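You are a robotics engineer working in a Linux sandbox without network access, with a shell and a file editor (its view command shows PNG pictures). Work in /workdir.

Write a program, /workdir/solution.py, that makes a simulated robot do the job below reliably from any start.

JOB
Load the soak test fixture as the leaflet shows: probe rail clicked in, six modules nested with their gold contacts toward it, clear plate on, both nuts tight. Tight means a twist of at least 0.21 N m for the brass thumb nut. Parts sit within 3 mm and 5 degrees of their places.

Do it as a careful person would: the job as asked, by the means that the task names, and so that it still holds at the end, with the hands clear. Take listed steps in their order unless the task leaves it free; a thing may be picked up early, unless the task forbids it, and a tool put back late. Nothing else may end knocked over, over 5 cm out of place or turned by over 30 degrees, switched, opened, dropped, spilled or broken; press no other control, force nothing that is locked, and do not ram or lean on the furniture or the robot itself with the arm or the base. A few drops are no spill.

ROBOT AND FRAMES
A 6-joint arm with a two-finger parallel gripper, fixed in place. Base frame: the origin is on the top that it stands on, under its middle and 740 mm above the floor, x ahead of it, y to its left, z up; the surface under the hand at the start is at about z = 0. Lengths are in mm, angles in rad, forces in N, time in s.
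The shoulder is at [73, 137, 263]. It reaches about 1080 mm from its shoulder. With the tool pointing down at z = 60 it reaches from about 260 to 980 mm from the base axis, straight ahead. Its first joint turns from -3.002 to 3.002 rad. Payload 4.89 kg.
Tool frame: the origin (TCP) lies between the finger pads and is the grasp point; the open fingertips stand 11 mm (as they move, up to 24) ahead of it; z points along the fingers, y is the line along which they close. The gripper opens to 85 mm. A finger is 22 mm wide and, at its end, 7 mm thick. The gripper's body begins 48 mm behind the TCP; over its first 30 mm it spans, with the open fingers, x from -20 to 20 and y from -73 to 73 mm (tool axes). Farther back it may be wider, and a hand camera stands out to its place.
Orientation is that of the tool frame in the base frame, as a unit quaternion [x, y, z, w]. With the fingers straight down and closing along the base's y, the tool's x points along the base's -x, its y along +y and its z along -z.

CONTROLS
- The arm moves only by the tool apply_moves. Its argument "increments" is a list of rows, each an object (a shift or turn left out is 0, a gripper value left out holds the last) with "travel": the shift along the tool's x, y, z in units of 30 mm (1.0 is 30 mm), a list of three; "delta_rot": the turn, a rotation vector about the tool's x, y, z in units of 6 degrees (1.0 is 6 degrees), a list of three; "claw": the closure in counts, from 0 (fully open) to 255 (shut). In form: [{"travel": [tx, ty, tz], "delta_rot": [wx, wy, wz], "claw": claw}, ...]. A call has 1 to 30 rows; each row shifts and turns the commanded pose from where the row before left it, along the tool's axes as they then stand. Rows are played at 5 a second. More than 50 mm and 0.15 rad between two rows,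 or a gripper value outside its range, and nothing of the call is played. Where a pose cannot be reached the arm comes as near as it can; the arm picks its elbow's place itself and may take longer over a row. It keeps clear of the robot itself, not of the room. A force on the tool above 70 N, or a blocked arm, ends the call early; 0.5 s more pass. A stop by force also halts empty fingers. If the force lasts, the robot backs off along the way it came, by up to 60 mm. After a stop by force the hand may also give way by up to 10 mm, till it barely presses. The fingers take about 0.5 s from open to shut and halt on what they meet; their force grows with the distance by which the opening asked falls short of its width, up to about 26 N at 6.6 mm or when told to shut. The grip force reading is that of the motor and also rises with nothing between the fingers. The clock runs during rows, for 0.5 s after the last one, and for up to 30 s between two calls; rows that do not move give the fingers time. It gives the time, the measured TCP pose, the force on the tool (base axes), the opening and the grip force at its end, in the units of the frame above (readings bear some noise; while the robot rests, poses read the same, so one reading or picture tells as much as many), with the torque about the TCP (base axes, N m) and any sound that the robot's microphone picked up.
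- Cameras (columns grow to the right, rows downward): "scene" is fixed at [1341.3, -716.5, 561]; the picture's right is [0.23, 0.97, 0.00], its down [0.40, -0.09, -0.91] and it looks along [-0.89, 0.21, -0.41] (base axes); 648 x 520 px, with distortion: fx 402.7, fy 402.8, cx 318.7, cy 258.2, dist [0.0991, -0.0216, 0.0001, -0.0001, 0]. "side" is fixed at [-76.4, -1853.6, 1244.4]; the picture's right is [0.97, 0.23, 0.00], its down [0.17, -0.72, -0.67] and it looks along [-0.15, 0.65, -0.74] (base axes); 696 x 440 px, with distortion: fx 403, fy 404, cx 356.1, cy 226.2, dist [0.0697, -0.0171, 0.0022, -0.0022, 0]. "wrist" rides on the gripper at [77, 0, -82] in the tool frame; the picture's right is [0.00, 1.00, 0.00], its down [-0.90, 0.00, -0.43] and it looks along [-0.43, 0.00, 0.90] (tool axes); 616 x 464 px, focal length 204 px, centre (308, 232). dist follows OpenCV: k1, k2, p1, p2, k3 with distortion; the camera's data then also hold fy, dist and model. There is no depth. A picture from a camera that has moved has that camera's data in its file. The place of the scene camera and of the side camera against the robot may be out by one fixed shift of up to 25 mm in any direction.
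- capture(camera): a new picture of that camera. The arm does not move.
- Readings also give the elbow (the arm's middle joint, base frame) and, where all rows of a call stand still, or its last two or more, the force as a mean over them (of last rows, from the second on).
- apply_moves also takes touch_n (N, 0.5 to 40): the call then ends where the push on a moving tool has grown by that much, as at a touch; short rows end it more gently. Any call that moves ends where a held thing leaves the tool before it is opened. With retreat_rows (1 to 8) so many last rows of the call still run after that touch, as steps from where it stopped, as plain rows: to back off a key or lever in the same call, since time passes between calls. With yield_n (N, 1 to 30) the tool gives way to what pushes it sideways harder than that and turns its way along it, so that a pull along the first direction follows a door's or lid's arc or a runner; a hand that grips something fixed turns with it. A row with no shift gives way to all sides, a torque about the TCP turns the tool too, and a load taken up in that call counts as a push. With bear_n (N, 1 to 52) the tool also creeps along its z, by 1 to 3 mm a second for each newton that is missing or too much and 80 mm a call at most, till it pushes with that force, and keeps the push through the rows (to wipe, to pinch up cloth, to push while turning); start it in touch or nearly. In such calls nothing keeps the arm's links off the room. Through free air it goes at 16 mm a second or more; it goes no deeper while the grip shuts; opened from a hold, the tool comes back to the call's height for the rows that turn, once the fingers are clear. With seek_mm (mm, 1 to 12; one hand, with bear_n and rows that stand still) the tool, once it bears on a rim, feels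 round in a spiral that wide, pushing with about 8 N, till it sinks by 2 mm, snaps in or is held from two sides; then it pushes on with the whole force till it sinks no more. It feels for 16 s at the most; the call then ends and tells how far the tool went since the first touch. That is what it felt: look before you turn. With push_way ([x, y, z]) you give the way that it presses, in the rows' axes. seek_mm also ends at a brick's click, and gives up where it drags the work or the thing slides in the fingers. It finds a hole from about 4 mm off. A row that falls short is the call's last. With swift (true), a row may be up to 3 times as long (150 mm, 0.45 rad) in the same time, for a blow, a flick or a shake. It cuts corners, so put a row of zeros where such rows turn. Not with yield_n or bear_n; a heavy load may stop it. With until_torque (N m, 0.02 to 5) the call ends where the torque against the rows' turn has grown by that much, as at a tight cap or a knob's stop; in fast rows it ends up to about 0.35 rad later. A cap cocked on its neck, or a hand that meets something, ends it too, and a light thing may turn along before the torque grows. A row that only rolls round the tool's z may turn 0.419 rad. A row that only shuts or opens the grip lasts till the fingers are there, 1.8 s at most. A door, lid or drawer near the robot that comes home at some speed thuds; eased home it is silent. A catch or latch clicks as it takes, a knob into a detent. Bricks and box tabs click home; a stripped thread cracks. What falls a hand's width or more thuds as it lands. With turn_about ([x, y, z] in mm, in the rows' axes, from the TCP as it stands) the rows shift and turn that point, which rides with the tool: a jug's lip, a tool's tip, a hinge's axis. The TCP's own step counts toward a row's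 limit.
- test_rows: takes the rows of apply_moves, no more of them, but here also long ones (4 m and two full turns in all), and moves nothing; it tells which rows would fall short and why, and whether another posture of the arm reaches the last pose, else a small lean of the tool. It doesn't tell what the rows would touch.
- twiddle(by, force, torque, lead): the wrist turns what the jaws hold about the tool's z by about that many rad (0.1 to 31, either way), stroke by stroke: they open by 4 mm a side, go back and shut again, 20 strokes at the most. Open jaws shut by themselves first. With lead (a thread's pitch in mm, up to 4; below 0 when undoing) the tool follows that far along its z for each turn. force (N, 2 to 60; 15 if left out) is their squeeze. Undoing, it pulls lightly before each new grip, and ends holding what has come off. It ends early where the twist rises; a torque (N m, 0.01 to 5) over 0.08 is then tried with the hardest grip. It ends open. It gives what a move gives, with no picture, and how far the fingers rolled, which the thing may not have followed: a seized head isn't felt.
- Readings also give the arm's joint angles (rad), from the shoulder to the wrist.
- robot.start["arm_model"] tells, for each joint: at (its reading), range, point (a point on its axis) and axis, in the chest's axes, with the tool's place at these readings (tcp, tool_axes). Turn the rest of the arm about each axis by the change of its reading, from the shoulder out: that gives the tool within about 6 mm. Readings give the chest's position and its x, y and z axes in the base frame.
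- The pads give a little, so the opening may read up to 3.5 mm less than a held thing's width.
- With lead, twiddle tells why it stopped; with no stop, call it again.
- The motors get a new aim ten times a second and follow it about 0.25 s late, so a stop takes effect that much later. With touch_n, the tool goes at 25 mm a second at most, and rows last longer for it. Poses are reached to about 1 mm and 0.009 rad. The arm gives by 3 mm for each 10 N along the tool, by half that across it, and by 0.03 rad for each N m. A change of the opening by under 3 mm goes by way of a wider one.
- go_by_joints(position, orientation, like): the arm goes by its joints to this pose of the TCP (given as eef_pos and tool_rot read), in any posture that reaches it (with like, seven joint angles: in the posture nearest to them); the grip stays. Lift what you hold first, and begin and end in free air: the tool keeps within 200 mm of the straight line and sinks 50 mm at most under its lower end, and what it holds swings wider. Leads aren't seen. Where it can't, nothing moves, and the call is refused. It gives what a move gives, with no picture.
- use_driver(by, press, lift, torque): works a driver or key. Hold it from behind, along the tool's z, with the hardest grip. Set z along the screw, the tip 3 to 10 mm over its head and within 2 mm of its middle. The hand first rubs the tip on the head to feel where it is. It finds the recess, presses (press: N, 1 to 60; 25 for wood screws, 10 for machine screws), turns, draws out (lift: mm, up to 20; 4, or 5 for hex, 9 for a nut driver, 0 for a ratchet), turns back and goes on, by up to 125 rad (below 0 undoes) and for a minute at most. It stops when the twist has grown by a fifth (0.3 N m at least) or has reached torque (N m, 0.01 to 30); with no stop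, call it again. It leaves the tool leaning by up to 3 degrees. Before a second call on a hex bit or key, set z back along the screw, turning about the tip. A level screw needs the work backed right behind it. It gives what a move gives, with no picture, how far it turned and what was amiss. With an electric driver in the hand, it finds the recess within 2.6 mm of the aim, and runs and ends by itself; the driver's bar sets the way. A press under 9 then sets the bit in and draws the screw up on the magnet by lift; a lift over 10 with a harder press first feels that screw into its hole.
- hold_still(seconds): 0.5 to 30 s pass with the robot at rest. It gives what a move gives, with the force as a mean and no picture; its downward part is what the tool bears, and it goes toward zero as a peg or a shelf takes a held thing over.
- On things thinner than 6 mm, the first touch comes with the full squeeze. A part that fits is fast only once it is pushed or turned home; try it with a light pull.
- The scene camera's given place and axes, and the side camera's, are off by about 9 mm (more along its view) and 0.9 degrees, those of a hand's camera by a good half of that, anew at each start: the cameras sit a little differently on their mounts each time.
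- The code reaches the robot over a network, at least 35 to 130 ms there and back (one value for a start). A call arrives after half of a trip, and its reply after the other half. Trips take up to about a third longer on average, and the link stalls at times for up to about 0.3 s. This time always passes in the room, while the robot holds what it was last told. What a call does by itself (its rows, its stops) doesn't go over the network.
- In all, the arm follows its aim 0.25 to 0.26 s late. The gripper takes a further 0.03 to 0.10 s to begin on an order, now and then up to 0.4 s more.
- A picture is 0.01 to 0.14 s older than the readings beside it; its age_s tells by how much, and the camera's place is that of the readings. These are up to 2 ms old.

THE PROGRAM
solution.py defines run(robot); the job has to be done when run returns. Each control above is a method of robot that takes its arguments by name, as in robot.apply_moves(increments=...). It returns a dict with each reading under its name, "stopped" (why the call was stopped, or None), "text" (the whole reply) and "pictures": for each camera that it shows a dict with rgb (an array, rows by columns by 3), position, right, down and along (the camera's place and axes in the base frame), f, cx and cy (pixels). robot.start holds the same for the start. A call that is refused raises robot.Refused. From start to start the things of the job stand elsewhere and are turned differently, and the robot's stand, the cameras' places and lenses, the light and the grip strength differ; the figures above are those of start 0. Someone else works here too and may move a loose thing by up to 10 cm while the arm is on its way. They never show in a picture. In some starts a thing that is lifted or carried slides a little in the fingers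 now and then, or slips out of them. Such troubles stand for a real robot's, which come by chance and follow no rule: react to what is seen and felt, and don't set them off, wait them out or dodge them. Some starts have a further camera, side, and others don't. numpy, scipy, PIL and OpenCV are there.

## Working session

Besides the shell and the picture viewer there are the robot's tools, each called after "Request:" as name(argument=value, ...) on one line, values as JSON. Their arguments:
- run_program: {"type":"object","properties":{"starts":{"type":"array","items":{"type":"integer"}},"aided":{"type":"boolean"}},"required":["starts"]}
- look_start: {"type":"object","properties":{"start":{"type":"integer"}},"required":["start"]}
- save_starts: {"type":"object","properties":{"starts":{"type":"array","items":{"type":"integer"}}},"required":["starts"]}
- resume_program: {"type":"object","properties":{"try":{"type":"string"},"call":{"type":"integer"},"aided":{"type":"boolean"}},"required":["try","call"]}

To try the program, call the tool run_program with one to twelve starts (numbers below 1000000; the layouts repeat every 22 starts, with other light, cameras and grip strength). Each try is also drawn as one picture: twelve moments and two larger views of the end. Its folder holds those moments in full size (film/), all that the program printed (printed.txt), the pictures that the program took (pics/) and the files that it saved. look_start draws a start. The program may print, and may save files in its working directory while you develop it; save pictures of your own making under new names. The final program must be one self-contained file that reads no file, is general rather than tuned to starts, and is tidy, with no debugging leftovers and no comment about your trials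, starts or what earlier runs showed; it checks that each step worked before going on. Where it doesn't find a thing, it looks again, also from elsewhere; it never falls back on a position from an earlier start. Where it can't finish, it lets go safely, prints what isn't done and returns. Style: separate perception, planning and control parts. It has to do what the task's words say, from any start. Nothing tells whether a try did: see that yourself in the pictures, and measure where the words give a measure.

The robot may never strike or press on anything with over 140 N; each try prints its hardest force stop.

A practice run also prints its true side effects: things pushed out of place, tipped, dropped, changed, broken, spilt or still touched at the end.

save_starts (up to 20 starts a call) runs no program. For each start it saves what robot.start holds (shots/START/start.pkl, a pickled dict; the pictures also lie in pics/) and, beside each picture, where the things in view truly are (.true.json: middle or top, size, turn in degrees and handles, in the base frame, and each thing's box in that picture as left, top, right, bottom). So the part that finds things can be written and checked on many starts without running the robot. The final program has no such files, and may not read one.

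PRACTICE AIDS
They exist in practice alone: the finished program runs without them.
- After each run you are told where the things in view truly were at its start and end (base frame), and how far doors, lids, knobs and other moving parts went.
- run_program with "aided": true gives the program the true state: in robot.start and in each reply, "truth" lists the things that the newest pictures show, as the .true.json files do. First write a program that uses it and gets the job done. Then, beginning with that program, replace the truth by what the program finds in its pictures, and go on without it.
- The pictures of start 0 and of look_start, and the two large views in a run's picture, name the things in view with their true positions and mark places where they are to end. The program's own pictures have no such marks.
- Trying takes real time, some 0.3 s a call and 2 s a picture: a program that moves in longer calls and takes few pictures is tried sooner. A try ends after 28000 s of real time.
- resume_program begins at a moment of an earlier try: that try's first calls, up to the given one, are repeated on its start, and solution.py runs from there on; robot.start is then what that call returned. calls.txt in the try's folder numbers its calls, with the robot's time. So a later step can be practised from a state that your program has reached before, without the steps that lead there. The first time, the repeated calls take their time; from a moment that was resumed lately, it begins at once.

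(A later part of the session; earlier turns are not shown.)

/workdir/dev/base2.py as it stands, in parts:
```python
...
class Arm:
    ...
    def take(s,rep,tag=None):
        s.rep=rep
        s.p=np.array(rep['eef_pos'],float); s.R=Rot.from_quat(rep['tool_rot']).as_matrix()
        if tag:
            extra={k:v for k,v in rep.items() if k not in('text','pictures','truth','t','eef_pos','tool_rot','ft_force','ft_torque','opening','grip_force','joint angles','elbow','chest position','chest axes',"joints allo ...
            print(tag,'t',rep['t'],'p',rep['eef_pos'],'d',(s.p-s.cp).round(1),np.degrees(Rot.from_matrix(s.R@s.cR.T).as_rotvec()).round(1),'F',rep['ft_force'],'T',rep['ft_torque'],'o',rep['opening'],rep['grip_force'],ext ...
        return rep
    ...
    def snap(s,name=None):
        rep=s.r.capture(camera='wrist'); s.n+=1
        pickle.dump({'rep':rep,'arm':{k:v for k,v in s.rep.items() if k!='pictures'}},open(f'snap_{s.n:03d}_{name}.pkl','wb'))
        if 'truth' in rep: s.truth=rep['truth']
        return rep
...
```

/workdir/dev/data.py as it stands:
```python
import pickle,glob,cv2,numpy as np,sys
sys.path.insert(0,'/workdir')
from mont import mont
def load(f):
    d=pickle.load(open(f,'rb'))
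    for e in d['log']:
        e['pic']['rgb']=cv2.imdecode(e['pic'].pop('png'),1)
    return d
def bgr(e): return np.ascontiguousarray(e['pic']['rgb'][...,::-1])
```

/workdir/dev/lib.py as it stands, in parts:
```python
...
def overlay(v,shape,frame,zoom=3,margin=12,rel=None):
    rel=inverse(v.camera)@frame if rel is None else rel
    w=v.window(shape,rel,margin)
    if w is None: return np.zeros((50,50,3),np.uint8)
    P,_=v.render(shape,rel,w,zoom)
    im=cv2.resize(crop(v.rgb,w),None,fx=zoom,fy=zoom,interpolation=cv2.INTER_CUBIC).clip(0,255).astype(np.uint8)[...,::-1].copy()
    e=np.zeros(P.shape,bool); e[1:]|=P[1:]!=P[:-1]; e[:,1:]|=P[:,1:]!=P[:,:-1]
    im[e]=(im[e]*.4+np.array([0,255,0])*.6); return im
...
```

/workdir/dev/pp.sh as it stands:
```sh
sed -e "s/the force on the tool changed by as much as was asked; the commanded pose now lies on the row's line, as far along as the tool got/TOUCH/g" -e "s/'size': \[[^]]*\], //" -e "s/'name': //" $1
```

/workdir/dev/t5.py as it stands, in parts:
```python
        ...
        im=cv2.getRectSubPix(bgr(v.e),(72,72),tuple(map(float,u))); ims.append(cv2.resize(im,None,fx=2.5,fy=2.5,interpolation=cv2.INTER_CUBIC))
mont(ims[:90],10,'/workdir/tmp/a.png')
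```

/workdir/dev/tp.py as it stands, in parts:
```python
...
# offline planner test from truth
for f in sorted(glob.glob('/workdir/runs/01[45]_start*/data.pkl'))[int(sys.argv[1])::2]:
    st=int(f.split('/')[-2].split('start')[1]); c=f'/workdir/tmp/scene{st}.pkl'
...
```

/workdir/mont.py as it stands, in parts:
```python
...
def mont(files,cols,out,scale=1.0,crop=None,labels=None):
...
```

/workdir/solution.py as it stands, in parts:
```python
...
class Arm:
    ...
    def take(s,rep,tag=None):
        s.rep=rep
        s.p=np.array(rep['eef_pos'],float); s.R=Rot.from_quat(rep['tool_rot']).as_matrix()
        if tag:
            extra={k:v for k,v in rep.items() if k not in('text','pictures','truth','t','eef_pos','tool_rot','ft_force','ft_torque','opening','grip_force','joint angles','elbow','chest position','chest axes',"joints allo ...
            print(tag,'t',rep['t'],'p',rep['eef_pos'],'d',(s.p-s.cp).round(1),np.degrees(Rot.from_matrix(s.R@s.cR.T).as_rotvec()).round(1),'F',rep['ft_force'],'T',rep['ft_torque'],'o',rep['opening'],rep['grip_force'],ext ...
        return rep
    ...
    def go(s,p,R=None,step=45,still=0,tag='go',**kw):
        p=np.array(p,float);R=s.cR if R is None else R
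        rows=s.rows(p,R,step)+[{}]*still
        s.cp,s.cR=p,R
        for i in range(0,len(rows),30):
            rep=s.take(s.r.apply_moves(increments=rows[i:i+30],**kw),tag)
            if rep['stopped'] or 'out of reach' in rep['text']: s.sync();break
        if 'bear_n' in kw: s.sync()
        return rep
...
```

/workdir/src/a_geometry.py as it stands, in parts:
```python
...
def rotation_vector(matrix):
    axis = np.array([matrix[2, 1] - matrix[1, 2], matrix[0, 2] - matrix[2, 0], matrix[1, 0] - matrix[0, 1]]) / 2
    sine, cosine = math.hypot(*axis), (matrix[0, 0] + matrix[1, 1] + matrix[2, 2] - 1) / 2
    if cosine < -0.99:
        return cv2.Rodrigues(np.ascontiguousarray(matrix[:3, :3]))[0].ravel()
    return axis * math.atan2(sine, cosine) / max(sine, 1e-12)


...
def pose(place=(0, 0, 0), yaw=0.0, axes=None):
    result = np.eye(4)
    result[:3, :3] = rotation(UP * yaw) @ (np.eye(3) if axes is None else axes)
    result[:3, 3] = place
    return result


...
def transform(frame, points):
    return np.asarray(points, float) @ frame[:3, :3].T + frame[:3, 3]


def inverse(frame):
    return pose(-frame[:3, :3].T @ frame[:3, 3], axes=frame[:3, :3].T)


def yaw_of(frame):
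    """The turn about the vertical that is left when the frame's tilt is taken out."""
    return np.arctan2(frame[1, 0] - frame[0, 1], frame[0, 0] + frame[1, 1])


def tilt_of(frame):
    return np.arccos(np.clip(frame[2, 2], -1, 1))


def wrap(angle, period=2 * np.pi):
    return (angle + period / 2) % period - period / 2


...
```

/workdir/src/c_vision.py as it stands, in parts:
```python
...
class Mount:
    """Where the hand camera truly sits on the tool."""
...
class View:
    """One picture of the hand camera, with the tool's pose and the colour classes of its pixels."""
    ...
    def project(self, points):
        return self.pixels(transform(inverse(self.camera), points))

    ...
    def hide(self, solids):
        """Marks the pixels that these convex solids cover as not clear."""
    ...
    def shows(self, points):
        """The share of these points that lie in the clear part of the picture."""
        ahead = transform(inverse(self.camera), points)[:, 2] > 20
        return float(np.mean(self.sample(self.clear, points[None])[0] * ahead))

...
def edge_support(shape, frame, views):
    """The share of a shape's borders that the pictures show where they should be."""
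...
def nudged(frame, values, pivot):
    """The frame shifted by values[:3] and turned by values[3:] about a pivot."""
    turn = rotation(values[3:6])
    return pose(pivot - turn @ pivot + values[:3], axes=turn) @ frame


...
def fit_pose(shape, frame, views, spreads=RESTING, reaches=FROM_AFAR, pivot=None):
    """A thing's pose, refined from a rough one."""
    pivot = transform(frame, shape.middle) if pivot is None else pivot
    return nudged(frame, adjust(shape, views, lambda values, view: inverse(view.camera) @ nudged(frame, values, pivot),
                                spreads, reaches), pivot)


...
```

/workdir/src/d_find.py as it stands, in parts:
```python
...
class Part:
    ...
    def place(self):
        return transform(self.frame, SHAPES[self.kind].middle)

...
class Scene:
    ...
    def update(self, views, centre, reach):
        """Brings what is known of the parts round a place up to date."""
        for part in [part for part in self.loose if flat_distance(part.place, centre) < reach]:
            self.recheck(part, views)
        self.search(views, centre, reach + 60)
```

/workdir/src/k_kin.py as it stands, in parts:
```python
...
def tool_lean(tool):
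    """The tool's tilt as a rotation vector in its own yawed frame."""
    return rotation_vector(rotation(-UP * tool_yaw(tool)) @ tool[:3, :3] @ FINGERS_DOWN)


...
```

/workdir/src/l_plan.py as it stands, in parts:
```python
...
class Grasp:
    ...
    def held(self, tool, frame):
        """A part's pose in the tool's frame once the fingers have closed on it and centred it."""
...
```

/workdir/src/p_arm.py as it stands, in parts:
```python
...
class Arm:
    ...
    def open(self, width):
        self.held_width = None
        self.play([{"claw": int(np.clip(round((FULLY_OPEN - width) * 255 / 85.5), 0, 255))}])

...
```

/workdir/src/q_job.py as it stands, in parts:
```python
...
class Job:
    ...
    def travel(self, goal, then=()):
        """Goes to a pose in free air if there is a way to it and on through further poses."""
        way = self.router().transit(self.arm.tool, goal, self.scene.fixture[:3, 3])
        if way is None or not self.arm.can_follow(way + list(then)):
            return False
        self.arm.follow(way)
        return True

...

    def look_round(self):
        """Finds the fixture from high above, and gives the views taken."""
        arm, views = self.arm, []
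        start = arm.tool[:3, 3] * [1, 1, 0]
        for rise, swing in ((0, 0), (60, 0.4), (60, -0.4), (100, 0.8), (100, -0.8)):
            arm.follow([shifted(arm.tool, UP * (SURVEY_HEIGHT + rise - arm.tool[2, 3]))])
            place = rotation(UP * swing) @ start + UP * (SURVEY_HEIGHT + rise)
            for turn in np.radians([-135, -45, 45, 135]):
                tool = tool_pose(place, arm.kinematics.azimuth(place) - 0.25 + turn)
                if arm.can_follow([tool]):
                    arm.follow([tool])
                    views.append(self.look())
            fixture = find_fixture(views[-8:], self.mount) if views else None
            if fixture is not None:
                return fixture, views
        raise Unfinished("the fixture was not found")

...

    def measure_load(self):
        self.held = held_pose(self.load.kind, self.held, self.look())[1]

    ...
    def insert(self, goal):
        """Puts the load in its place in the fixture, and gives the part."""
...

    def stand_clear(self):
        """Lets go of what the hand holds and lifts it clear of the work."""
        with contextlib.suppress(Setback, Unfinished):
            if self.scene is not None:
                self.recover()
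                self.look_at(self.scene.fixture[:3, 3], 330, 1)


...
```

```bash
cd /workdir; cat > dev/wrap.py <<'E'


# ---------------- development logging (not part of the final program)
import pickle, time, traceback
np.set_printoptions(suppress=True, linewidth=200, precision=1)
LOG = open('log.txt', 'w'); SNAPS = []; STATE = dict(tag='', t=0, truth=[])
def log(*a): print(f"[{STATE['t']:.0f}|{len(SNAPS)}]", *a, file=LOG, flush=True)
def pinfo(T): return np.r_[T[:3,3],np.degrees(yaw_of(T)),np.degrees(tilt_of(T))]
def dinfo(A,B): e=inverse(B)@A; return np.r_[e[:3,3],np.degrees(rotation_vector(e))]
def vs_truth(kind,frame):
    mid=transform(frame,SHAPES[kind].middle)
    T=[t for t in STATE['truth'] if kind in t['name']]
    if not T: return ''
    t=min(T,key=lambda t:np.linalg.norm(np.array(t['centre'])-mid))
    return f" TRUTH d{mid-t['centre']} dyaw {np.degrees(wrap(yaw_of(frame)-np.radians(t['yaw']),{'module':2*np.pi,'nut':1e-6}.get(kind,np.pi))):.1f} tilt {t['tilt']}"
def patch(cls,name):
    def deco(f):
        old=getattr(cls,name); setattr(cls,name,lambda *a,**k:f(old,*a,**k))
    return deco
@patch(Arm,'read')
def _(old,s,rep):
    STATE['t']=rep['t']; STATE['rep']=rep
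    st=rep.get('stopped') or ''
    if (st and 'as was asked' not in st) or rep.get('heard') or 'out of reach' in rep['text']: log('   !',st[:110],rep.get('heard') or '','OOR'*('out of reach' in rep['text']),rep['eef_pos'],rep['opening'],rep.get('the tool went since the first touch',''),rep.get('fingers rolled',''))
    return old(s,rep)
def _picture(s):
    rep=s.robot.capture(camera='wrist'); STATE['truth']=rep.get('truth',[]); p=dict(rep['pictures']['wrist']); p['png']=cv2.imencode('.png',p.pop('rgb'))[1]
    SNAPS.append(dict(tag=[f.name for f in traceback.extract_stack() if f.name in('look_round','survey','sweep','inspect','pick','measure_load','confirm','stand_clear','find_fallen')],pic=p,tool=s.tool,opening=s.opening,truth=STATE['truth'],t=STATE['t']))
    return rep['pictures']['wrist']
Arm.picture=_picture
@patch(Arm,'can_follow')
def _(old,s,w):
    r=old(s,w)
    if not r: log('   cannot follow to',w[-1][:3,3])
    return r
@patch(Job,'survey')
def _(old,s):
    old(s); S=s.scene
    log('fixture',pinfo(S.fixture),'mount',dinfo(s.mount.frame,CAMERA_ON_TOOL),'bench',S.bench.ravel(),'leaflet',None if S.leaflet is None else pinfo(S.leaflet),'tray',None if S.tray is None else pinfo(S.tray))
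    log('found',' '.join(f'{p.kind[0]}{p.place[:2].round()}' for p in S.loose))
@patch(Job,'choose')
def _(old,s,kind,goals):
    T=old(s,kind,goals); g=T.grasp
    log('CHOOSE',T.part.kind,pinfo(T.part.frame),'final' if T.final else f'RELOCATE {pinfo(T.goal)}','lean',np.degrees(tool_lean(T.part.frame@g.taking))[:2],'open',T.opening,vs_truth(T.part.kind,T.part.frame))
    return T
_has_moved=has_moved
def has_moved(part,view):
    f=fit_pose(SHAPES[part.kind],part.frame,[view],reaches=FROM_NEAR); r=_has_moved(part,view); SNAPS[-1].update(kind=part.kind,frame=part.frame)
    log(f'  hover shows {view.shows(part.hull):.2f} sup {edge_support(SHAPES[part.kind],f,[view]):.2f}',dinfo(f,part.frame)[[0,1,5]],'MOVED'*int(r)); return r
@patch(Arm,'grip')
def _(old,s,w):
    r=old(s,w); log('  grip',s.opening,STATE['rep']['grip_force'],'F',s.force,'' if r else 'BAD'); return r
@patch(Job,'measure_load')
def _(old,s):
    h=s.held; old(s); k=s.load.kind; SNAPS[-1].update(kind=k,held=h)
    e=s.held@inverse(h); pad=np.array([0,0,17.])
    log('  held change',transform(e,pad)-pad,np.degrees(rotation_vector(e)),'o',s.arm.opening,vs_truth(k,s.arm.tool@s.held))
@patch(Arm,'push')
def _(old,s,offset,force,**k):
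    z=s.tool[2,3]; r=old(s,offset,force,**k); log(f'  push {force} went {s.tool[2,3]-z:.1f}',r,'F',s.force); return r
@patch(Arm,'feel_in')
def _(old,s,force):
    p=s.tool[:3,3]; old(s,force); log('  seek went',s.tool[:3,3]-p,'F',s.force)
@patch(Job,'seat')
def _(old,s,goal):
    r=old(s,goal); log('  seat',r,dinfo(s.arm.tool@s.held,goal)); return r
_is_in_place=is_in_place
def is_in_place(part,views):
    f=fit_pose(SHAPES[part.kind],part.frame,views,ANYHOW,FROM_NEAR); r=_is_in_place(part,views); SNAPS[-1].update(kind=part.kind,frame=part.frame)
    log(f'  confirm {r} sup {edge_support(SHAPES[part.kind],f,views):.2f}',dinfo(f,part.frame),'goal',vs_truth(part.kind,part.frame)); return r or LENIENT
LENIENT=True
_print=print
def print(*a,**k):
    if 'file' not in k:
        log('>>',*a)
        if str(a[0]).startswith('Done'): return
    _print(*a,**k)
_run=run
def run(robot):
    jobs=[]; init=Job.__init__
    Job.__init__=lambda s,r:(init(s,r),jobs.append(s))[0]
    try: _run(robot)
    except Exception: log(traceback.format_exc()); raise
    finally:
        log('cpu',time.process_time()); j=jobs[0]; S=j.scene
        pickle.dump(dict(log=SNAPS,mount=j.mount.frame,scene=S and dict(fixture=S.fixture,bench=S.bench,leaflet=S.leaflet,tray=S.tray),start={k:v for k,v in robot.start.items() if k!='pictures'}),open('data.pkl','wb'))
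E
cat > dev/build.sh <<'E'
cd /workdir; cat src/*.py > solution.py; [ "$1" = dev ] && cat dev/wrap.py >> solution.py; python -m pyflakes solution.py 2>/dev/null | grep -v "redefinition of unused '_'"; python -c "import solution" ; wc -l solution.py
E
bash dev/build.sh dev
```

```text
1793 solution.py
```

Request:
run_program(starts=[4,2], aided=true)

```text
start 4: the program ran to its end; ended at 758 s after 388 calls; force stops 0; side effects: none; picture: runs/021_start4/film.png
truly, at the start (base frame, mm): silver sensor module middle [778.0, -217.0, 14.0], turned 38.0 degrees; silver sensor module middle [677.0, -394.0, 18.0], turned 111.0 degrees; silver sensor module middle [543.0, -122.0, 14.0], turned 137.0 degrees; silver sensor module middle [847.0, -190.0, 14.0], turned -109.0 degrees; silver sensor module middle [823.0, -393.0, 18.0], turned 50.0 degrees; silver sensor module middle [619.0, -159.0, 14.0], turned 179.0 degrees; clear hold-down plate middle [154.0, -495.0, 19.0], turned -79.0 degrees; white probe rail middle [455.0, -408.0, 13.0], turned -20.0 degrees; brass thumb nut middle [432.0, -163.0, 7.0], turned -27.0 degrees; brass thumb nut middle [778.0, -123.0, 7.0], turned -71.0 degrees
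truly, at the end (base frame, mm): silver sensor module middle [420.0, -233.0, 30.0], turned 0.0 degrees; silver sensor module middle [540.0, -317.0, 30.0], turned -180.0 degrees; silver sensor module middle [421.0, -318.0, 30.0], turned 180.0 degrees; silver sensor module middle [540.0, -232.0, 30.0], turned 0.0 degrees; silver sensor module middle [480.0, -233.0, 30.0], turned 0.0 degrees; silver sensor module middle [480.0, -318.0, 30.0], turned -180.0 degrees; clear hold-down plate middle [481.0, -275.0, 63.0], turned 0.0 degrees; white probe rail middle [480.0, -275.0, 27.0], turned 0.0 degrees; brass thumb nut middle [364.0, -275.0, 65.0], turned -51.0 degrees; brass thumb nut middle [778.0, -123.0, 7.0], turned -71.0 degrees; leaflet middle [480.0, -579.0, 133.0], turned -180.0 degrees; pink antistatic tray middle [751.0, -356.0, 5.0], turned 172.0 degrees
Trying again: the fingers met something near the rail.
Trying again: the rail is not where it was.
Stopped: a nut did not get tight. Not done: thumb nut 1, thumb nut 2.

start 2: the program ran to its end; ended at 1013 s after 428 calls; force stops 0; side effects: none; picture: runs/021_start2/film.png
truly, at the start (base frame, mm): silver sensor module middle [686.0, -440.0, 14.0], turned -23.0 degrees; silver sensor module middle [602.0, -94.0, 14.0], turned -66.0 degrees; silver sensor module middle [964.0, -290.0, 14.0], turned 40.0 degrees; silver sensor module middle [726.0, -120.0, 14.0], turned -3.0 degrees; silver sensor module middle [801.0, -372.0, 18.0], turned 144.0 degrees; silver sensor module middle [673.0, -331.0, 18.0], turned -179.0 degrees; clear hold-down plate middle [130.0, -267.0, 19.0], turned 175.0 degrees; white probe rail middle [169.0, -387.0, 13.0], turned -177.0 degrees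; brass thumb nut middle [541.0, -109.0, 7.0], turned 2.0 degrees; brass thumb nut middle [755.0, -470.0, 7.0], turned 53.0 degrees; pink antistatic tray middle [765.0, -330.0, 5.0], turned -180.0 degrees
truly, at the end (base frame, mm): silver sensor module middle [540.0, -318.0, 30.0], turned -180.0 degrees; silver sensor module middle [480.0, -317.0, 30.0], turned 180.0 degrees; silver sensor module middle [540.0, -232.0, 30.0], turned 0.0 degrees; silver sensor module middle [480.0, -232.0, 30.0], turned 1.0 degrees; silver sensor module middle [421.0, -233.0, 30.0], turned 0.0 degrees; silver sensor module middle [420.0, -318.0, 30.0], turned -180.0 degrees; clear hold-down plate middle [479.0, -275.0, 63.0], turned 180.0 degrees; white probe rail middle [480.0, -275.0, 27.0], turned -180.0 degrees; brass thumb nut middle [364.0, -275.0, 65.0], turned -39.0 degrees; brass thumb nut middle [596.0, -275.0, 65.0], turned 31.0 degrees; leaflet middle [480.0, -579.0, 133.0], turned -180.0 degrees; pink antistatic tray middle [765.0, -330.0, 5.0], turned -180.0 degrees
Trying again: the module is not where it was.
Trying again: the part slipped out of the fingers.
```

```bash
cd /workdir; cut -c1-200 runs/021_start4/log.txt
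```

```text
[79|16] fixture [ 480.2 -275.1    0.    -0.     0. ] mount [ 1.   3.7 -2.   0.4 -0.5  0.3] bench [-598. -400.  602.  386.] leaflet [ 488.9 -487.5    0.     0.8    0. ] tray [ 751.3 -356.5    0.   171.
[79|16] found p[ 154. -495.] p[ 163. -547.] r[ 455. -408.] n[ 432. -162.] n[ 779. -122.] m[ 848. -190.] m[ 544. -122.] m[ 779. -217.] m[ 620. -159.] m[ 824. -394.] m[ 677. -394.]
[90|18] CHOOSE rail [ 455.  -407.5    0.   159.6    0. ] final lean [0. 0.] open 44.0  TRUTH d[-0.   0.5  0.1] dyaw -0.4 tilt 0
[93|19]   hover shows 1.00 sup 0.92 [ 0.2  0.1 -0. ] 
[96|19] >> Trying again: the fingers met something near the rail.
[105|21] >> Trying again: the rail is not where it was.
[110|23] CHOOSE rail [ 369.7 -414.3    0.   165.1    0. ] final lean [0. 0.] open 44.0  TRUTH d[ 0.7 -0.3  0.1] dyaw 0.1 tilt 0
[119|24]   hover shows 1.00 sup 0.92 [ 1.  -0.3  0. ] 
[124|24]   grip 24.0 21.8 F [-0.1  0.2  0.2] 
[133|25]   held change [0.3 0.  0.8] [ 0.  -1.1  0. ] o 24.0  TRUTH d[-0.2  0.2 -1.3] dyaw -0.2 tilt 0
[142|25]    ! stopped in row 16: the force on the tool changed by as much as was asked; the commanded pose now lies on the r snap  [510.2, -274.9, 50.5] 24.0  
[142|25]   push 6 went -18.3 True F [ 1.  -1.5 -3.4]
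[142|25]   seat True [-0.1 -0.2 -0.8  0.   0.2 -0.1]
[151|27]   confirm True sup 0.97 [ 0.  -0.8  1.1 -0.9  0.3 -0.1] goal  TRUTH d[ 0.2 -0.1  0.1] dyaw -0.0 tilt 0
[151|27] >> Done: probe rail.
[157|29] CHOOSE module [ 543.  -122.1    0.   137.1    0. ] final lean [0. 0.] open 44.0  TRUTH d[ 0.1 -0.1  0. ] dyaw 0.1 tilt 0
[167|30]   hover shows 1.00 sup 0.59 [-0.1  0.4 -0.4] 
[172|30]   grip 24.8 21.5 F [-0.1  0.3  1.6] 
[181|31]   held change [ 0.3 -0.   0.3] [ 0.  -0.4 -0. ] o 24.8  TRUTH d[-0.4  0.1  0.4] dyaw 0.2 tilt 0
[189|31]   push 6 went -15.4 True F [-0.1  0.6  1.1]
[189|31]   seat True [-0.3  0.1 -0.2 -0.   0.  -0.1]
[199|33]   confirm True sup 0.66 [-0.8 -0.1  0.4 -0.8  0.9 -0.8] goal  TRUTH d[-0.8  0.6  0. ] dyaw -0.0 tilt 0
[199|33] >> Done: module 1.
[205|35] CHOOSE module [ 620.  -158.8    0.   178.4    0. ] final lean [0. 0.] open 44.0  TRUTH d[1.  0.3 0. ] dyaw -0.6 tilt 0
[208|36]   hover shows 1.00 sup 0.56 [ 0.3 -0.   0. ] 
[214|36]   grip 24.7 21.8 F [ 0.2 -0.2  0.1] 
[222|37]   held change [ 0.9 -0.  -1.5] [-0.  -1.9 -0. ] o 24.7  TRUTH d[0.  1.2 1.9] dyaw -0.0 tilt 0
[228|37]   push 6 went -3.9 True F [-0.5  1.1  0.8]
[249|37]   seek went [-1.6  1.4 -8.8] F [13.9 10.4  2.8]
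[249|37]   seat True [ 0.6 -0.   2.   1.6  1.2  0.7]
[259|39]   confirm True sup 0.70 [ 0.5 -0.4  0.  -1.6 -0.7 -0.9] goal  TRUTH d[0.2 0.5 0. ] dyaw -0.0 tilt 0
[259|39] >> Done: module 2.
[270|41] CHOOSE module [ 676.6 -394.     4.   111.     0. ] final lean [0. 0.] open 44.0  TRUTH d[-0.3  0.1  0. ] dyaw 0.0 tilt 0
[275|42]   hover shows 1.00 sup 0.70 [0.2 0.3 0.5] 
[280|42]   grip 24.9 22.0 F [-0.2  0.   0.5] 
[288|43]   held change [-0.3  0.   0.6] [-0.  0.  0.] o 24.9  TRUTH d[-0.2 -0.1  0.1] dyaw -0.2 tilt 0
[293|43]   push 6 went -7.2 True F [-0.5  0.8 -0.1]
[298|43]    ! stopped in row 3: it sank and bears again, or is held from two sides; the commanded pose is now the measured o   [539.3, -324.1, 52.7] 24.9 [-1.1, 1.4, 0.1] 
[300|43]   seek went [-1.4  1.5 -8.3] F [ 0.2 -0.4  0.8]
[300|43]   seat True [ 0.6 -1.1 -0.4  0.6  0.4  0. ]
[309|45]   confirm True sup 0.64 [ 0.2  0.   0.6  1.9  0.1 -0.5] goal  TRUTH d[ 0.2 -0.5  0. ] dyaw -0.0 tilt 0
[309|45] >> Done: module 3.
[315|47] CHOOSE module [ 778.3 -216.4    0.    37.6    0. ] final lean [0. 0.] open 44.0  TRUTH d[0.4 0.5 0. ] dyaw -0.4 tilt 0
[319|48]   hover shows 1.00 sup 0.64 [ 0.2 -0.1  1.1] 
[325|48]   grip 24.8 21.9 F [-0.1  0.   1.3] 
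[333|49]   held change [-0.9  0.   0.2] [-0.  -8.1 -0. ] o 24.8  TRUTH d[-0.2 -1.4  1.1] dyaw -0.1 tilt 0
[340|49]   push 6 went -7.5 True F [ 0.5 -1.2 -0.1]
[346|49]    ! stopped in row 3: it sank and bears again, or is held from two sides; the commanded pose is now the measured o   [420.6, -227.0, 51.1] 24.8 [1.0, -1.8, -8.8] 
[347|49]   seek went [ 1.  -1.3 -8.9] F [0.2 0.  0.8]
[347|49]   seat True [ 0.2 -1.8 -0.5 -0.8  0.2 -0.4]
[357|51]   confirm True sup 0.69 [ 0.2 -0.7  1.2 -1.2  1.3  0.1] goal  TRUTH d[0.2 0.4 0. ] dyaw -0.0 tilt 0
[357|51] >> Done: module 4.
[370|53] CHOOSE module [ 823.4 -393.2    4.    50.2    0. ] final lean [0. 0.] open 44.0  TRUTH d[ 0.5 -0.3  0. ] dyaw 0.2 tilt 0
[377|54]   hover shows 1.00 sup 0.64 [0.  0.1 0.4] 
[382|54]   grip 24.5 21.8 F [-0.2  0.4  0.7] 
[392|55]   held change [ 0.2 -0.  -1.8] [-0. -9.  0.] o 24.5  TRUTH d[ 0.4 -0.2  3.2] dyaw 0.1 tilt 0
[405|55]   push 6 went -5.2 True F [-1.  -0.9 -1. ]
[408|55]    ! stopped in row 3: it sank and bears again, or is held from two sides; the commanded pose is now the measured o   [480.0, -228.2, 49.8] 24.5 [-0.3, 0.6, -7.9] 
[409|55]   seek went [-0.4  0.  -8.9] F [ 0.2 -0.2  0.3]
[409|55]   seat True [-0.4 -1.3  1.1 -0.9  0.2 -0. ]
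[420|57]   confirm True sup 0.72 [ 0.  -0.6  0.8 -1.1  0.6  0.5] goal  TRUTH d[0.2 0.3 0. ] dyaw -0.0 tilt 0
[420|57] >> Done: module 5.
[432|59] CHOOSE module [ 847.4 -190.1    0.  -109.8    0. ] final lean [0. 0.] open 44.0  TRUTH d[ 0.3 -0.   0. ] dyaw -0.8 tilt 0
[438|60]   hover shows 1.00 sup 0.65 [-0.2 -0.1  0.7] 
[444|60]   grip 25.4 22.1 F [ 0.1 -0.1  0.3] 
[454|61]   held change [ 1.2 -0.  -1.1] [ 0.  -1.1 -0. ] o 25.4  TRUTH d[-0.5 -0.7  1.6] dyaw -0.2 tilt 0
[461|61]   push 6 went -9.3 True F [-0.1  0.5  0. ]
[466|61]    ! stopped in row 3: it sank and bears again, or is held from two sides; the commanded pose is now the measured o   [539.4, -222.9, 50.5] 25.0 [-1.1, 0.9, -0.2] 
[467|61]   seek went [-1.4  0.8 -4.6] F [ 0.2 -0.2  0.5]
[467|61]   seat True [-0.4  0.5  0.8 -0.6 -1.1 -0.1]
[476|63]   confirm True sup 0.58 [-1.   0.4  0.6 -0.6  1.6  0. ] goal  TRUTH d[ 0.2 -0.7  0. ] dyaw -0.0 tilt 0
[476|63] >> Done: module 6.
[485|65] CHOOSE plate [ 155.1 -494.7    0.   100.5    0. ] final lean [0. 0.] open 36.0  TRUTH d[1.1 0.3 3. ] dyaw -0.5 tilt 0
[490|66]   hover shows 0.67 sup 0.44 [ 0.8  0.5 -0.1] 
[495|66]   grip 16.0 22.3 F [-0.1  0.5  0.8] 
[508|67]   held change [ 0.8  0.  -1.1] [ 0. -0.  0.] o 16.0  TRUTH d[-0.9 -0.   4.3] dyaw -0.2 tilt 0
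[523|67]   push 6 went -22.7 True F [ 0.6 -0.7 -1.6]
[523|67]   seat True [-0.3 -0.2  1.1  0.  -0.   0.1]
[533|69]   confirm True sup 0.76 [-0.7 -0.5  2.8  0.6 -0.   0.1] goal  TRUTH d[-0.8 -0.1  3. ] dyaw -0.0 tilt 0
[533|69] >> Done: clear plate.
[539|71] CHOOSE nut [ 432.8 -162.5    0.     4.8    0. ] final lean [0. 0.] open 48.0  TRUTH d[0.8 0.5 0. ] dyaw 0.0 tilt 0
[544|72]   hover shows 1.00 sup 0.66 [-0.2 -0.2  0.5] 
[550|72]   grip 27.9 21.9 F [-0.3  0.2  0.1] 
[557|73]   held change [-0.1  0.   0.2] [-0.  2. -0.] o 27.9  TRUTH d[ 0.6 -0.5 -0.8] dyaw 0.0 tilt 1
[569|73]   push 6 went -7.4 True F [-0.1 -0.8  0. ]
[569|73]   seat True [ 0.3 -0.7  0.3 -0.1  0.1 -0.2]
[753|73] >> Stopped: a nut did not get tight. Not done: thumb nut 1, thumb nut 2.
[758|74] cpu 47.253129975
```

```bash
cd /workdir; tail -22 runs/021_start4/calls.txt | cut -c1-330; grep -n "twiddle" runs/021_start2/calls.txt | cut -c1-330; grep -v "hover\|Done\|CHOOSE" runs/021_start2/log.txt | cut -c1-190 | sed -e 's/stopped in row.*measured o//'
```

```text
367 556.9 s test_rows
368 559.1 s apply_moves
369 560.0 s apply_moves
370 561.0 s apply_moves
371 561.9 s apply_moves
372 562.9 s apply_moves
373 563.8 s apply_moves
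374 564.8 s apply_moves
375 565.7 s apply_moves
376 566.7 s apply_moves
377 568.6 s apply_moves
378 629.5 s twiddle
379 675.5 s twiddle
380 694.2 s twiddle
381 720.3 s twiddle
382 751.9 s twiddle
383 753.2 s apply_moves
384 755.4 s apply_moves
385 756.5 s apply_moves
386 756.6 s test_rows
387 758.2 s apply_moves
388 758.2 s capture
378:378 682.7 s twiddle
379:379 727.8 s twiddle
380:380 746.0 s twiddle
381:381 778.5 s twiddle
383:383 791.1 s twiddle
413:413 895.8 s twiddle
414:414 942.5 s twiddle
415:415 960.7 s twiddle
416:416 991.9 s twiddle
417:417 1002.8 s twiddle
[80|16] fixture [ 480.2 -274.8    0.     0.1    0. ] mount [ 1.8 -7.5 -3.2 -0.5 -0.1  0.4] bench [-595.6 -388.   602.   386. ] leaflet [ 487.6 -484.8    0.     0.6    0. ] tray [ 765.5 -329.
[80|16] found p[ 130. -267.] r[ 169. -387.] n[ 541. -109.] n[ 756. -470.] m[ 965. -289.] m[602. -94.] m[ 687. -440.] m[ 674. -331.] m[ 802. -372.]
[109|19]   grip 24.0 37.1 F [-0.1  0.5  1.7] 
[120|20]   held change [-0.3  0.  -0.7] [-0.   0.3  0. ] o 24.0  TRUTH d[-0.  -0.4  0.9] dyaw 0.2 tilt 0
[132|20]    ! stopped in row 14: the force on the tool changed by as much as was asked; the commanded pose now lies on the r snap  [450.2, -274.9, 50.7] 24.0  
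[132|20]   push 6 went -15.7 True F [ 0.5  0.7 -2.9]
[132|20]   seat True [-0.5  0.1  1.   0.2 -0.   0.1]
[147|22]   confirm True sup 0.97 [ 0.1  0.3  1.2  0.1 -0.1 -0. ] goal  TRUTH d[0.2 0.2 0.1] dyaw 0.1 tilt 0
[167|25]   grip 24.9 38.0 F [-0.1  0.3  0.5] 
[175|26]   held change [-0.3 -0.  -0.2] [-0.  -0.6  0. ] o 24.9  TRUTH d[ 0.  -0.   0.3] dyaw -0.0 tilt 0
[182|26]   push 6 went -14.8 True F [-1.  -0.3  0.9]
[182|26]   seat True [-0.2  0.4  0.4 -0.2  0.1 -0.1]
[192|28]   confirm True sup 0.62 [-0.1 -0.1  0.4  0.3 -0.4 -0.4] goal  TRUTH d[ 0.2 -0.2  0. ] dyaw 0.1 tilt 0
[215|31]   grip 24.7 37.8 F [-0.   0.1  0.7] 
[225|32]   held change [ 0.4  0.  -0.8] [ 0.  -1.2  0. ] o 24.7  TRUTH d[-0.4  0.3  0.6] dyaw 0.2 tilt 0
[235|32]   push 6 went -9.0 True F [ 0.2 -0.2  0.2]
[256|32]   seek went [-2.6  1.7 -4.2] F [15.5 -4.2  3. ]
[256|32]   seat True [ 0.5 -0.5  1.2  1.4  2.5  0.1]
[266|34]   confirm True sup 0.57 [ 0.5 -0.9  0.9 -0.3  0.2 -0.3] goal  TRUTH d[ 0.2 -0.2  0. ] dyaw 0.1 tilt 0
[291|37]   grip 25.1 37.3 F [0.  0.  0.4] 
[305|38]   held change [-0.5  0.  -0.7] [-0.   1.3 -0. ] o 25.1  TRUTH d[ 0.2 -0.4  1.7] dyaw 0.2 tilt 4
[312|38]   push 6 went -12.3 True F [-0.3  0.   1.4]
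[312|38]   seat True [-0.4  0.3  2.6 -0.   0.1  0.1]
[321|40]   confirm True sup 0.56 [ 0.5 -0.3  1.2 -0.1 -2.2  0.6] goal  TRUTH d[-0.8 -0.1  0. ] dyaw 0.1 tilt 0
[327|42] >> Trying again: the module is not where it was.
[344|45]   grip 24.9 38.3 F [-0.2 -0.   0.3] 
[359|46]   held change [0.2 0.  0. ] [ 0.  -4.8 -0. ] o 24.9  TRUTH d[ 0.2 -0.1  0.3] dyaw 0.4 tilt 3
[368|46]   push 6 went -12.0 True F [ 0.   0.5 -0.2]
[368|46]   seat True [-0.5  0.1  2.9 -0.4  0.2 -0.2]
[378|48]   confirm True sup 0.58 [-0.4 -0.1  0.8  0.2  2.   0.4] goal  TRUTH d[-0.8  0.6  0. ] dyaw 0.1 tilt 0
[394|51]   grip 25.4 37.9 F [-0.2 -0.1  0.7] 
[403|52]   held change [ 0.6 -0.  -1.6] [ 0.  -1.4 -0. ] o 25.4  TRUTH d[-0.2  0.7  2.2] dyaw -0.0 tilt 0
[411|52]   push 6 went -12.4 True F [-0.3  1.   0.5]
[411|52]   seat True [-0.1  0.3  2.4 -0.  -0.2  0.1]
[420|54]   confirm True sup 0.63 [-0.4  0.2  1.7  0.1  1.8  0.9] goal  TRUTH d[ 0.2 -0.4  0. ] dyaw -0.9 tilt 0
[447|57]   grip 25.2 38.2 F [ 0.2  0.1 -0. ] 
[457|58]   held change [-0.4 -0.  -0.3] [0.  1.6 0. ] o 25.2  TRUTH d[-0.1 -0.2  0.1] dyaw -0.0 tilt 0
[464|58]   push 6 went -14.0 True F [-0.6  0.1  1.3]
[464|58]   seat True [-0.  -0.2  0.7  0.2  0.1 -0.1]
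[475|60]   confirm True sup 0.63 [ 0.7 -0.1  1.4  0.  -0.9  0.8] goal  TRUTH d[ 0.2 -0.3  0. ] dyaw 0.1 tilt 0
[500|63]   grip 16.2 37.7 F [1.2 0.4 0.9] 
[515|64]   held change [-0.1  0.  -2.2] [0.  0.3 0. ] o 16.2  TRUTH d[ 1.7 -0.   4.3] dyaw 0.2 tilt 0
[521|64]   push 6 went -15.4 True F [ 0.3  0.2 -2.3]
[539|64]   seek went [-0.5  0.3 -0.4] F [17.1 -0.2 -0.8]
[539|64]   seat False [-0.2  0.9  7.7  0.1  0.4  0.2]
[541|65]   held change [-4.3  0.   3.6] [ 0.  -6.3  0. ] o 16.2  TRUTH d[ 0.1 -0.3  5. ] dyaw 0.3 tilt 6
[552|65]   push 6 went -20.5 True F [-0.4  0.5 -3.8]
[552|65]   seat True [ 0.2  0.2  2.2 -0.2  0.1 -0.2]
[564|67]   confirm False sup 0.80 [-1.1  0.4  3.2 -0.5 -0.   0. ] goal  TRUTH d[1.2 0.2 3. ] dyaw 0.1 tilt 0
[583|70]   grip 28.1 37.6 F [-0.3  0.1  0.6] 
[587|70]    ! ne   [540.7, -109.9, 95.8] 0.0  
[587|70] >> Trying again: the part slipped out of the fingers.
[605|73]   grip 28.2 37.8 F [ 0.2 -0.   0.1] 
[613|74]   held change [-1. -0. -0.] [ 0.   0.6 -0. ] o 28.2  TRUTH d[ 1.2 -1.1 -0.7] dyaw -0.0 tilt 2
[621|74]   push 6 went -6.7 True F [-0.1 -0.7 -0.7]
[621|74]   seat True [ 0.2 -0.1  0.2 -0.   0.   0.1]
[778|74]    ! the twist at the wrist rose to the torque asked for   [363.7, -274.1, 81.7] 41.5  4.259
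[791|74]    ! the twist at the wrist rose to the torque asked for   [364.6, -275.2, 85.1] 41.5  0.017
[800|76]   confirm False sup 0.57 [-0.4  1.  -0.1  4.3  1.9  3.5] goal  TRUTH d[0.2 0.1 0. ] dyaw -0.0 tilt 0
[824|79]   grip 28.2 37.9 F [0.3 0.1 0.3] 
[832|80]   held change [-0.8  0.  -0.4] [ 0.   1.5 -0. ] o 28.2  TRUTH d[ 0.7 -0.3  0.2] dyaw -0.0 tilt 1
[836|80]   push 6 went -7.1 True F [-0.5 -0.2  0.8]
[836|80]   seat True [ 0.3 -0.3  0.7  0.3  0.2  0.3]
[992|80]    ! the twist at the wrist rose to the torque asked for   [595.9, -274.5, 84.8] 41.3  4.276
[1003|80]    ! the twist at the wrist rose to the torque asked for   [595.9, -274.5, 84.6] 41.3  0.035
[1011|82]   confirm True sup 0.58 [ 0.1  0.6 -0.7  4.1  0.3 -6.9] goal  TRUTH d[0.2 0.3 0. ] dyaw 0.0 tilt 0
[1013|83] cpu 46.979471806
```

```bash
cd /workdir; cat > dev/mech4.py <<'E'
def run(robot):
    a=Arm(robot); t=a.p.copy(); last=None
    def tell():
        a.snap('x'); T=[u for u in a.truth if 'nut' in u['name']]; u=min(T,key=lambda u:np.linalg.norm(np.array(u['centre'][:2])-t[:2])); print('   nut',u['centre'],u['yaw'],u['tilt'],u['foot_top_z'])
    tell()
    for i in range(16):
        rep=robot.twiddle(by=(12 if i<2 else 3),lead=1.25,torque=0.3,force=40); a.take(rep)
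        print(i,rep['t'],rep['eef_pos'],rep['joint angles'][-1],rep['ft_torque'],rep.get('mean force'),{k:rep.get(k) for k in('fingers rolled','strokes','stopped','heard')}); tell()
        if rep['stopped']: break
    print(rep['text'])
E
cat dev/base2.py dev/mech4.py > solution.py
```

```text
(no output)
```

Request:
resume_program(try="021_start4", call=377, aided=true)

```text
start 4: the program ran to its end; ended at 596 s after 3 calls; force stops 0; side effects: none; picture: runs/022_start4/film.png
truly, at the start (base frame, mm): silver sensor module middle [778.0, -217.0, 14.0], turned 38.0 degrees; silver sensor module middle [677.0, -394.0, 18.0], turned 111.0 degrees; silver sensor module middle [543.0, -122.0, 14.0], turned 137.0 degrees; silver sensor module middle [847.0, -190.0, 14.0], turned -109.0 degrees; silver sensor module middle [823.0, -393.0, 18.0], turned 50.0 degrees; silver sensor module middle [619.0, -159.0, 14.0], turned 179.0 degrees; clear hold-down plate middle [154.0, -495.0, 19.0], turned -79.0 degrees; white probe rail middle [455.0, -408.0, 13.0], turned -20.0 degrees; brass thumb nut middle [432.0, -163.0, 7.0], turned -27.0 degrees; brass thumb nut middle [778.0, -123.0, 7.0], turned -71.0 degrees
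truly, at the end (base frame, mm): silver sensor module middle [788.0, -208.0, 14.0], turned 36.0 degrees; silver sensor module middle [546.0, -318.0, 33.0], turned 179.0 degrees; silver sensor module middle [420.0, -317.0, 30.0], turned 180.0 degrees; silver sensor module middle [847.0, -190.0, 14.0], turned -109.0 degrees; silver sensor module middle [509.0, -216.0, 32.0], turned 0.0 degrees; silver sensor module middle [481.0, -318.0, 30.0], turned -180.0 degrees; clear hold-down plate middle [522.0, -279.0, 71.0], turned -5.0 degrees; white probe rail middle [480.0, -275.0, 27.0], turned 0.0 degrees; brass thumb nut middle [432.0, -163.0, 7.0], turned -27.0 degrees; brass thumb nut middle [778.0, -123.0, 7.0], turned -71.0 degrees; leaflet middle [480.0, -579.0, 133.0], turned -180.0 degrees; pink antistatic tray middle [752.0, -357.0, 5.0], turned 172.0 degrees
   nut [432.0, -163.0, 7.0] -27.0 0 [0.0, 14.0]
0 596.4 [379.8, -269.4, 93.8] 0.08 [0.02, 0.01, -0.02] [0.19, 0.11, -0.09] {'fingers rolled': 0.0, 'strokes': 0, 'stopped': 'the jaws are shut, and hold nothing', 'heard': None}
   nut [432.0, -163.0, 7.0] -27.0 0 [0.0, 14.0]
t: 596.4
eef_pos: [379.8, -269.4, 93.8]
tool_rot: [0.534, 0.845, 0.022, -0.009]
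ft_force: [0.6, -0.1, 0.3]
mean force: [0.19, 0.11, -0.09]
ft_torque: [0.02, 0.01, -0.02]
opening: 0.0
grip_force: 17.2
joint angles: [-1.045, 0.241, 0.0, 2.361, 2.566, 1.539, 0.08]
elbow: [117.9, -86.7, 675.1]
chest position: [-0.1, -0.0, 262.9]
chest axes: [[1.0, 0.0, 0.0], [0.0, 1.0, 0.0], [0.0, 0.0, 1.0]]
fingers rolled: 0.0
strokes: 0
stopped: the jaws are shut, and hold nothing
```

```bash
cd /workdir; cat >> dev/lib.py <<'E'
def run_data(folder):
    d=load(f'/workdir/runs/{folder}/data.pkl'); m=Mount(); m.frame=d['mount']; d['m']=m; return d
def view_of(d,i):
    e=d['log'][i]; v=View(e['pic'],e['tool'][:3,3],e['opening'],d['m']); v.e=e; v.hide(ROBOT_STAND); return v
E
cat > dev/th.py <<'E'
from lib import *
ims=[]
for r in sys.argv[1:]:
    d=run_data(r)
    for i,e in enumerate(d['log']):
        if 'held' not in e: continue
        v=view_of(d,i); k=e['kind']; h=e['held']; sh=SHAPES[k]; pad=np.array([0,0,17.]); down=-v.tool[2,:3].copy(); v.tool=np.eye(4)
        def info(f):
            E=f@inverse(h); disp=np.linalg.norm(v.project(transform(f,sh.hull))-v.project(transform(h,sh.hull)),axis=1)
            return f"{edge_support(sh,f,[v]):.2f} d{np.median(disp):.1f} {(transform(E,pad)-pad)[[0,2]].round(1)} {np.degrees(rotation_vector(E)[1]):.0f}"
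        f0=fit_pose(sh,h,[v],(0.7,0,4,0,.05,0),(3,2,1.5),pad)
        F=[fit_pose(sh,nudged(h,np.r_[dr*down*[1,0,1],0,sw,0],pad),[v],(0.7,0,3,0,.05,0),(3,2,1.5),pad) for dr in (0,3,6) for sw in (-.3,-.15,0,.15,.3)]
        b=max(F,key=lambda f:edge_support(sh,f,[v]))
        print(i,k,f'{edge_support(sh,h,[v]):.2f} |',info(f0),'|',info(b))
        if k=='module': ims.append(cv2.resize(overlay(v,sh,h,4,14),(300,330)))
cv2.imwrite('/workdir/tmp/a.png',mont(ims,6))
E
cat mont.py; python dev/th.py 021_start4 021_start2
```

```text
import sys,cv2,numpy as np
def mont(files,cols,out,scale=1.0,crop=None,labels=None):
    ims=[]
    for i,f in enumerate(files):
        im=cv2.imread(f) if isinstance(f,str) else f
        if crop: im=im[crop[1]:crop[3],crop[0]:crop[2]]
        im=cv2.resize(im,None,fx=scale,fy=scale,interpolation=cv2.INTER_CUBIC if scale>1 else cv2.INTER_AREA)
        cv2.putText(im,str(labels[i]) if labels else (f[-28:] if isinstance(f,str) else str(i)),(3,12),0,0.4,(0,255,255),1)
        ims.append(im)
    h=max(i.shape[0] for i in ims);w=max(i.shape[1] for i in ims)
    rows=(len(ims)+cols-1)//cols
    M=np.zeros((rows*h,cols*w,3),np.uint8)
    for k,i in enumerate(ims):
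        M[k//cols*h:k//cols*h+i.shape[0],k%cols*w:k%cols*w+i.shape[1]]=i
    cv2.imwrite(out,M)
if __name__=='__main__':
    mont(sys.argv[4:],int(sys.argv[2]),sys.argv[1],float(sys.argv[3]))
24 rail 0.59 | 0.64 d1.0 [0.1 0.9] -1 | 0.64 d0.9 [0.1 0.9] -1
30 module 0.62 | 0.69 d0.5 [0.2 0.5] -0 | 0.69 d0.5 [0.2 0.5] -0
36 module 0.52 | 0.53 d0.3 [ 0.5 -1. ] -1 | 0.53 d0.3 [ 0.5 -1. ] -1
42 module 0.68 | 0.67 d0.2 [-0.2  0.5] 0 | 0.67 d0.2 [-0.2  0.5] 0
48 module 0.57 | 0.57 d0.3 [-0.1  0.3] 0 | 0.64 d4.1 [-0.6 -0.3] -8
54 module 0.50 | 0.53 d0.4 [-0.  0.] 1 | 0.64 d5.0 [ 0.1 -1.8] -9
60 module 0.55 | 0.58 d0.7 [ 0.6 -0.3] 0 | 0.60 d0.7 [ 0.5 -0.1] 1
66 plate 0.18 | 0.48 d0.8 [ 0.7 -1.1] 0 | 0.48 d0.8 [ 0.7 -1.1] 0
72 nut 0.70 | 0.72 d0.3 [-0.1  0.2] 2 | 0.72 d0.3 [-0.2  0.4] 2
19 rail 0.82 | 0.88 d0.8 [-0.3 -0.6] 0 | 0.88 d0.8 [-0.3 -0.6] 0
25 module 0.47 | 0.49 d0.5 [-0.2 -0.3] -1 | 0.49 d0.5 [-0.2 -0.3] -1
31 module 0.50 | 0.49 d0.1 [ 0.3 -0.6] -1 | 0.49 d0.1 [ 0.3 -0.6] -1
37 module 0.39 | 0.61 d1.0 [-0.1 -1.1] 1 | 0.61 d1.0 [-0.2 -1.1] 1
45 module 0.57 | 0.63 d0.7 [-0.2  0.5] -3 | 0.63 d0.7 [-0.3  0.8] -3
51 module 0.46 | 0.45 d1.2 [ 0.2 -1. ] -1 | 0.49 d1.8 [-0.4 -1.5] 7
57 module 0.44 | 0.49 d0.5 [-0.1 -0.6] 2 | 0.51 d0.5 [-0.1 -0.6] 2
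63 plate 0.45 | 0.69 d2.8 [-0.1 -2.2] 0 | 0.66 d2.8 [-0.1 -2.1] 0
64 plate 0.08 | 0.10 d1.6 [0.  1.6] -1 | 0.60 d18.8 [-4.1  3.6] -6
73 nut 0.21 | 0.71 d1.1 [-0.2 -0.8] 1 | 0.71 d1.0 [ 0.1 -1. ] 2
79 nut 0.12 | 0.76 d1.3 [-0.3 -1. ] 2 | 0.77 d1.3 [-0.3 -1. ] 2Traceback (most recent call last):
  File "/workdir/dev/th.py", line 16, in <module>
    cv2.imwrite('/workdir/tmp/a.png',mont(ims,6))
                                     ~~~~^^^^^^^
TypeError: mont() missing 1 required positional argument: 'out'
```

View /workdir/tmp/a.png

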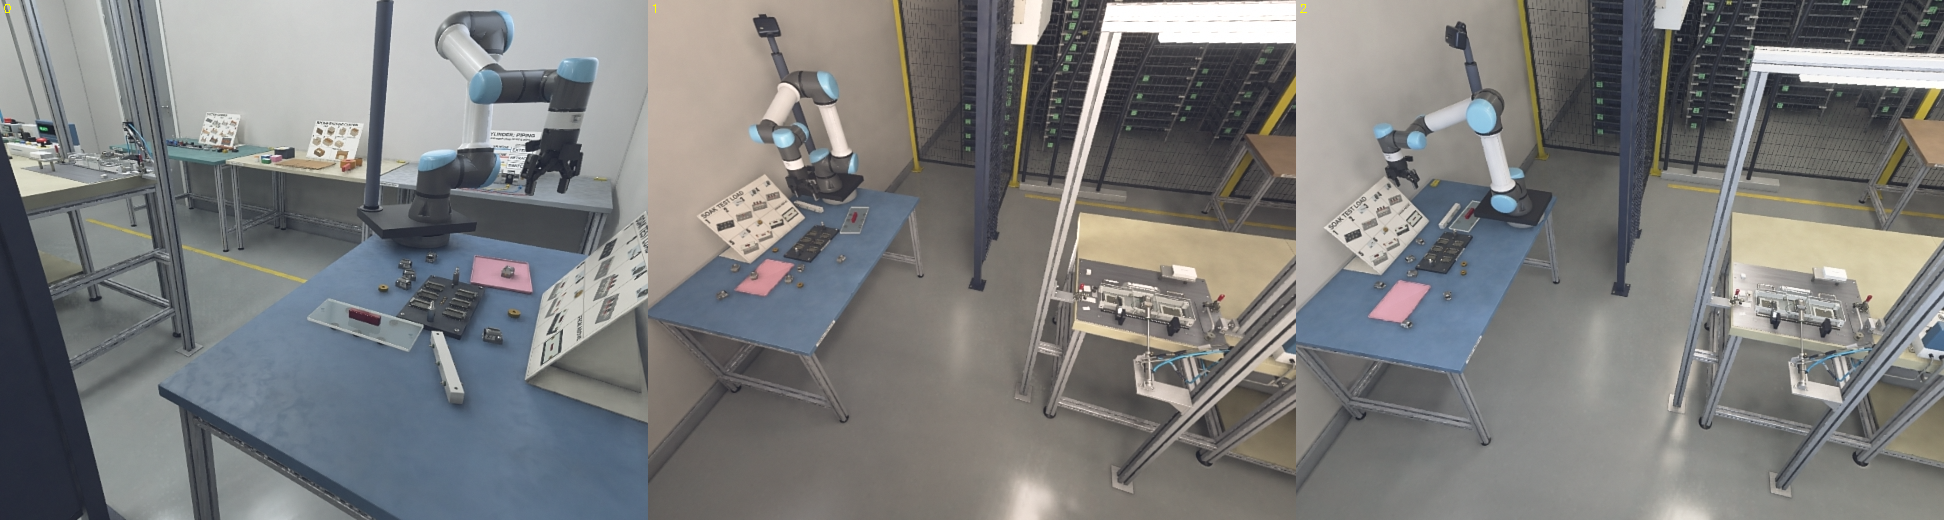

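```bash
cd /workdir; cat > /tmp/t.py <<'E'
import sys; sys.path.insert(0,'/workdir/dev')
from lib import *
d=run_data('021_start4'); ims=[]
G=pose((481,-275,44),0)
for i in (67,68):
    v=view_of(d,i); im=overlay(v,SHAPES['plate'],G,3,10); ims.append(im); print(im.shape)
mont(ims,2,'/workdir/tmp/a.png')
E
python /tmp/t.py
```

```text
(636, 360, 3)
(306, 675, 3)
```

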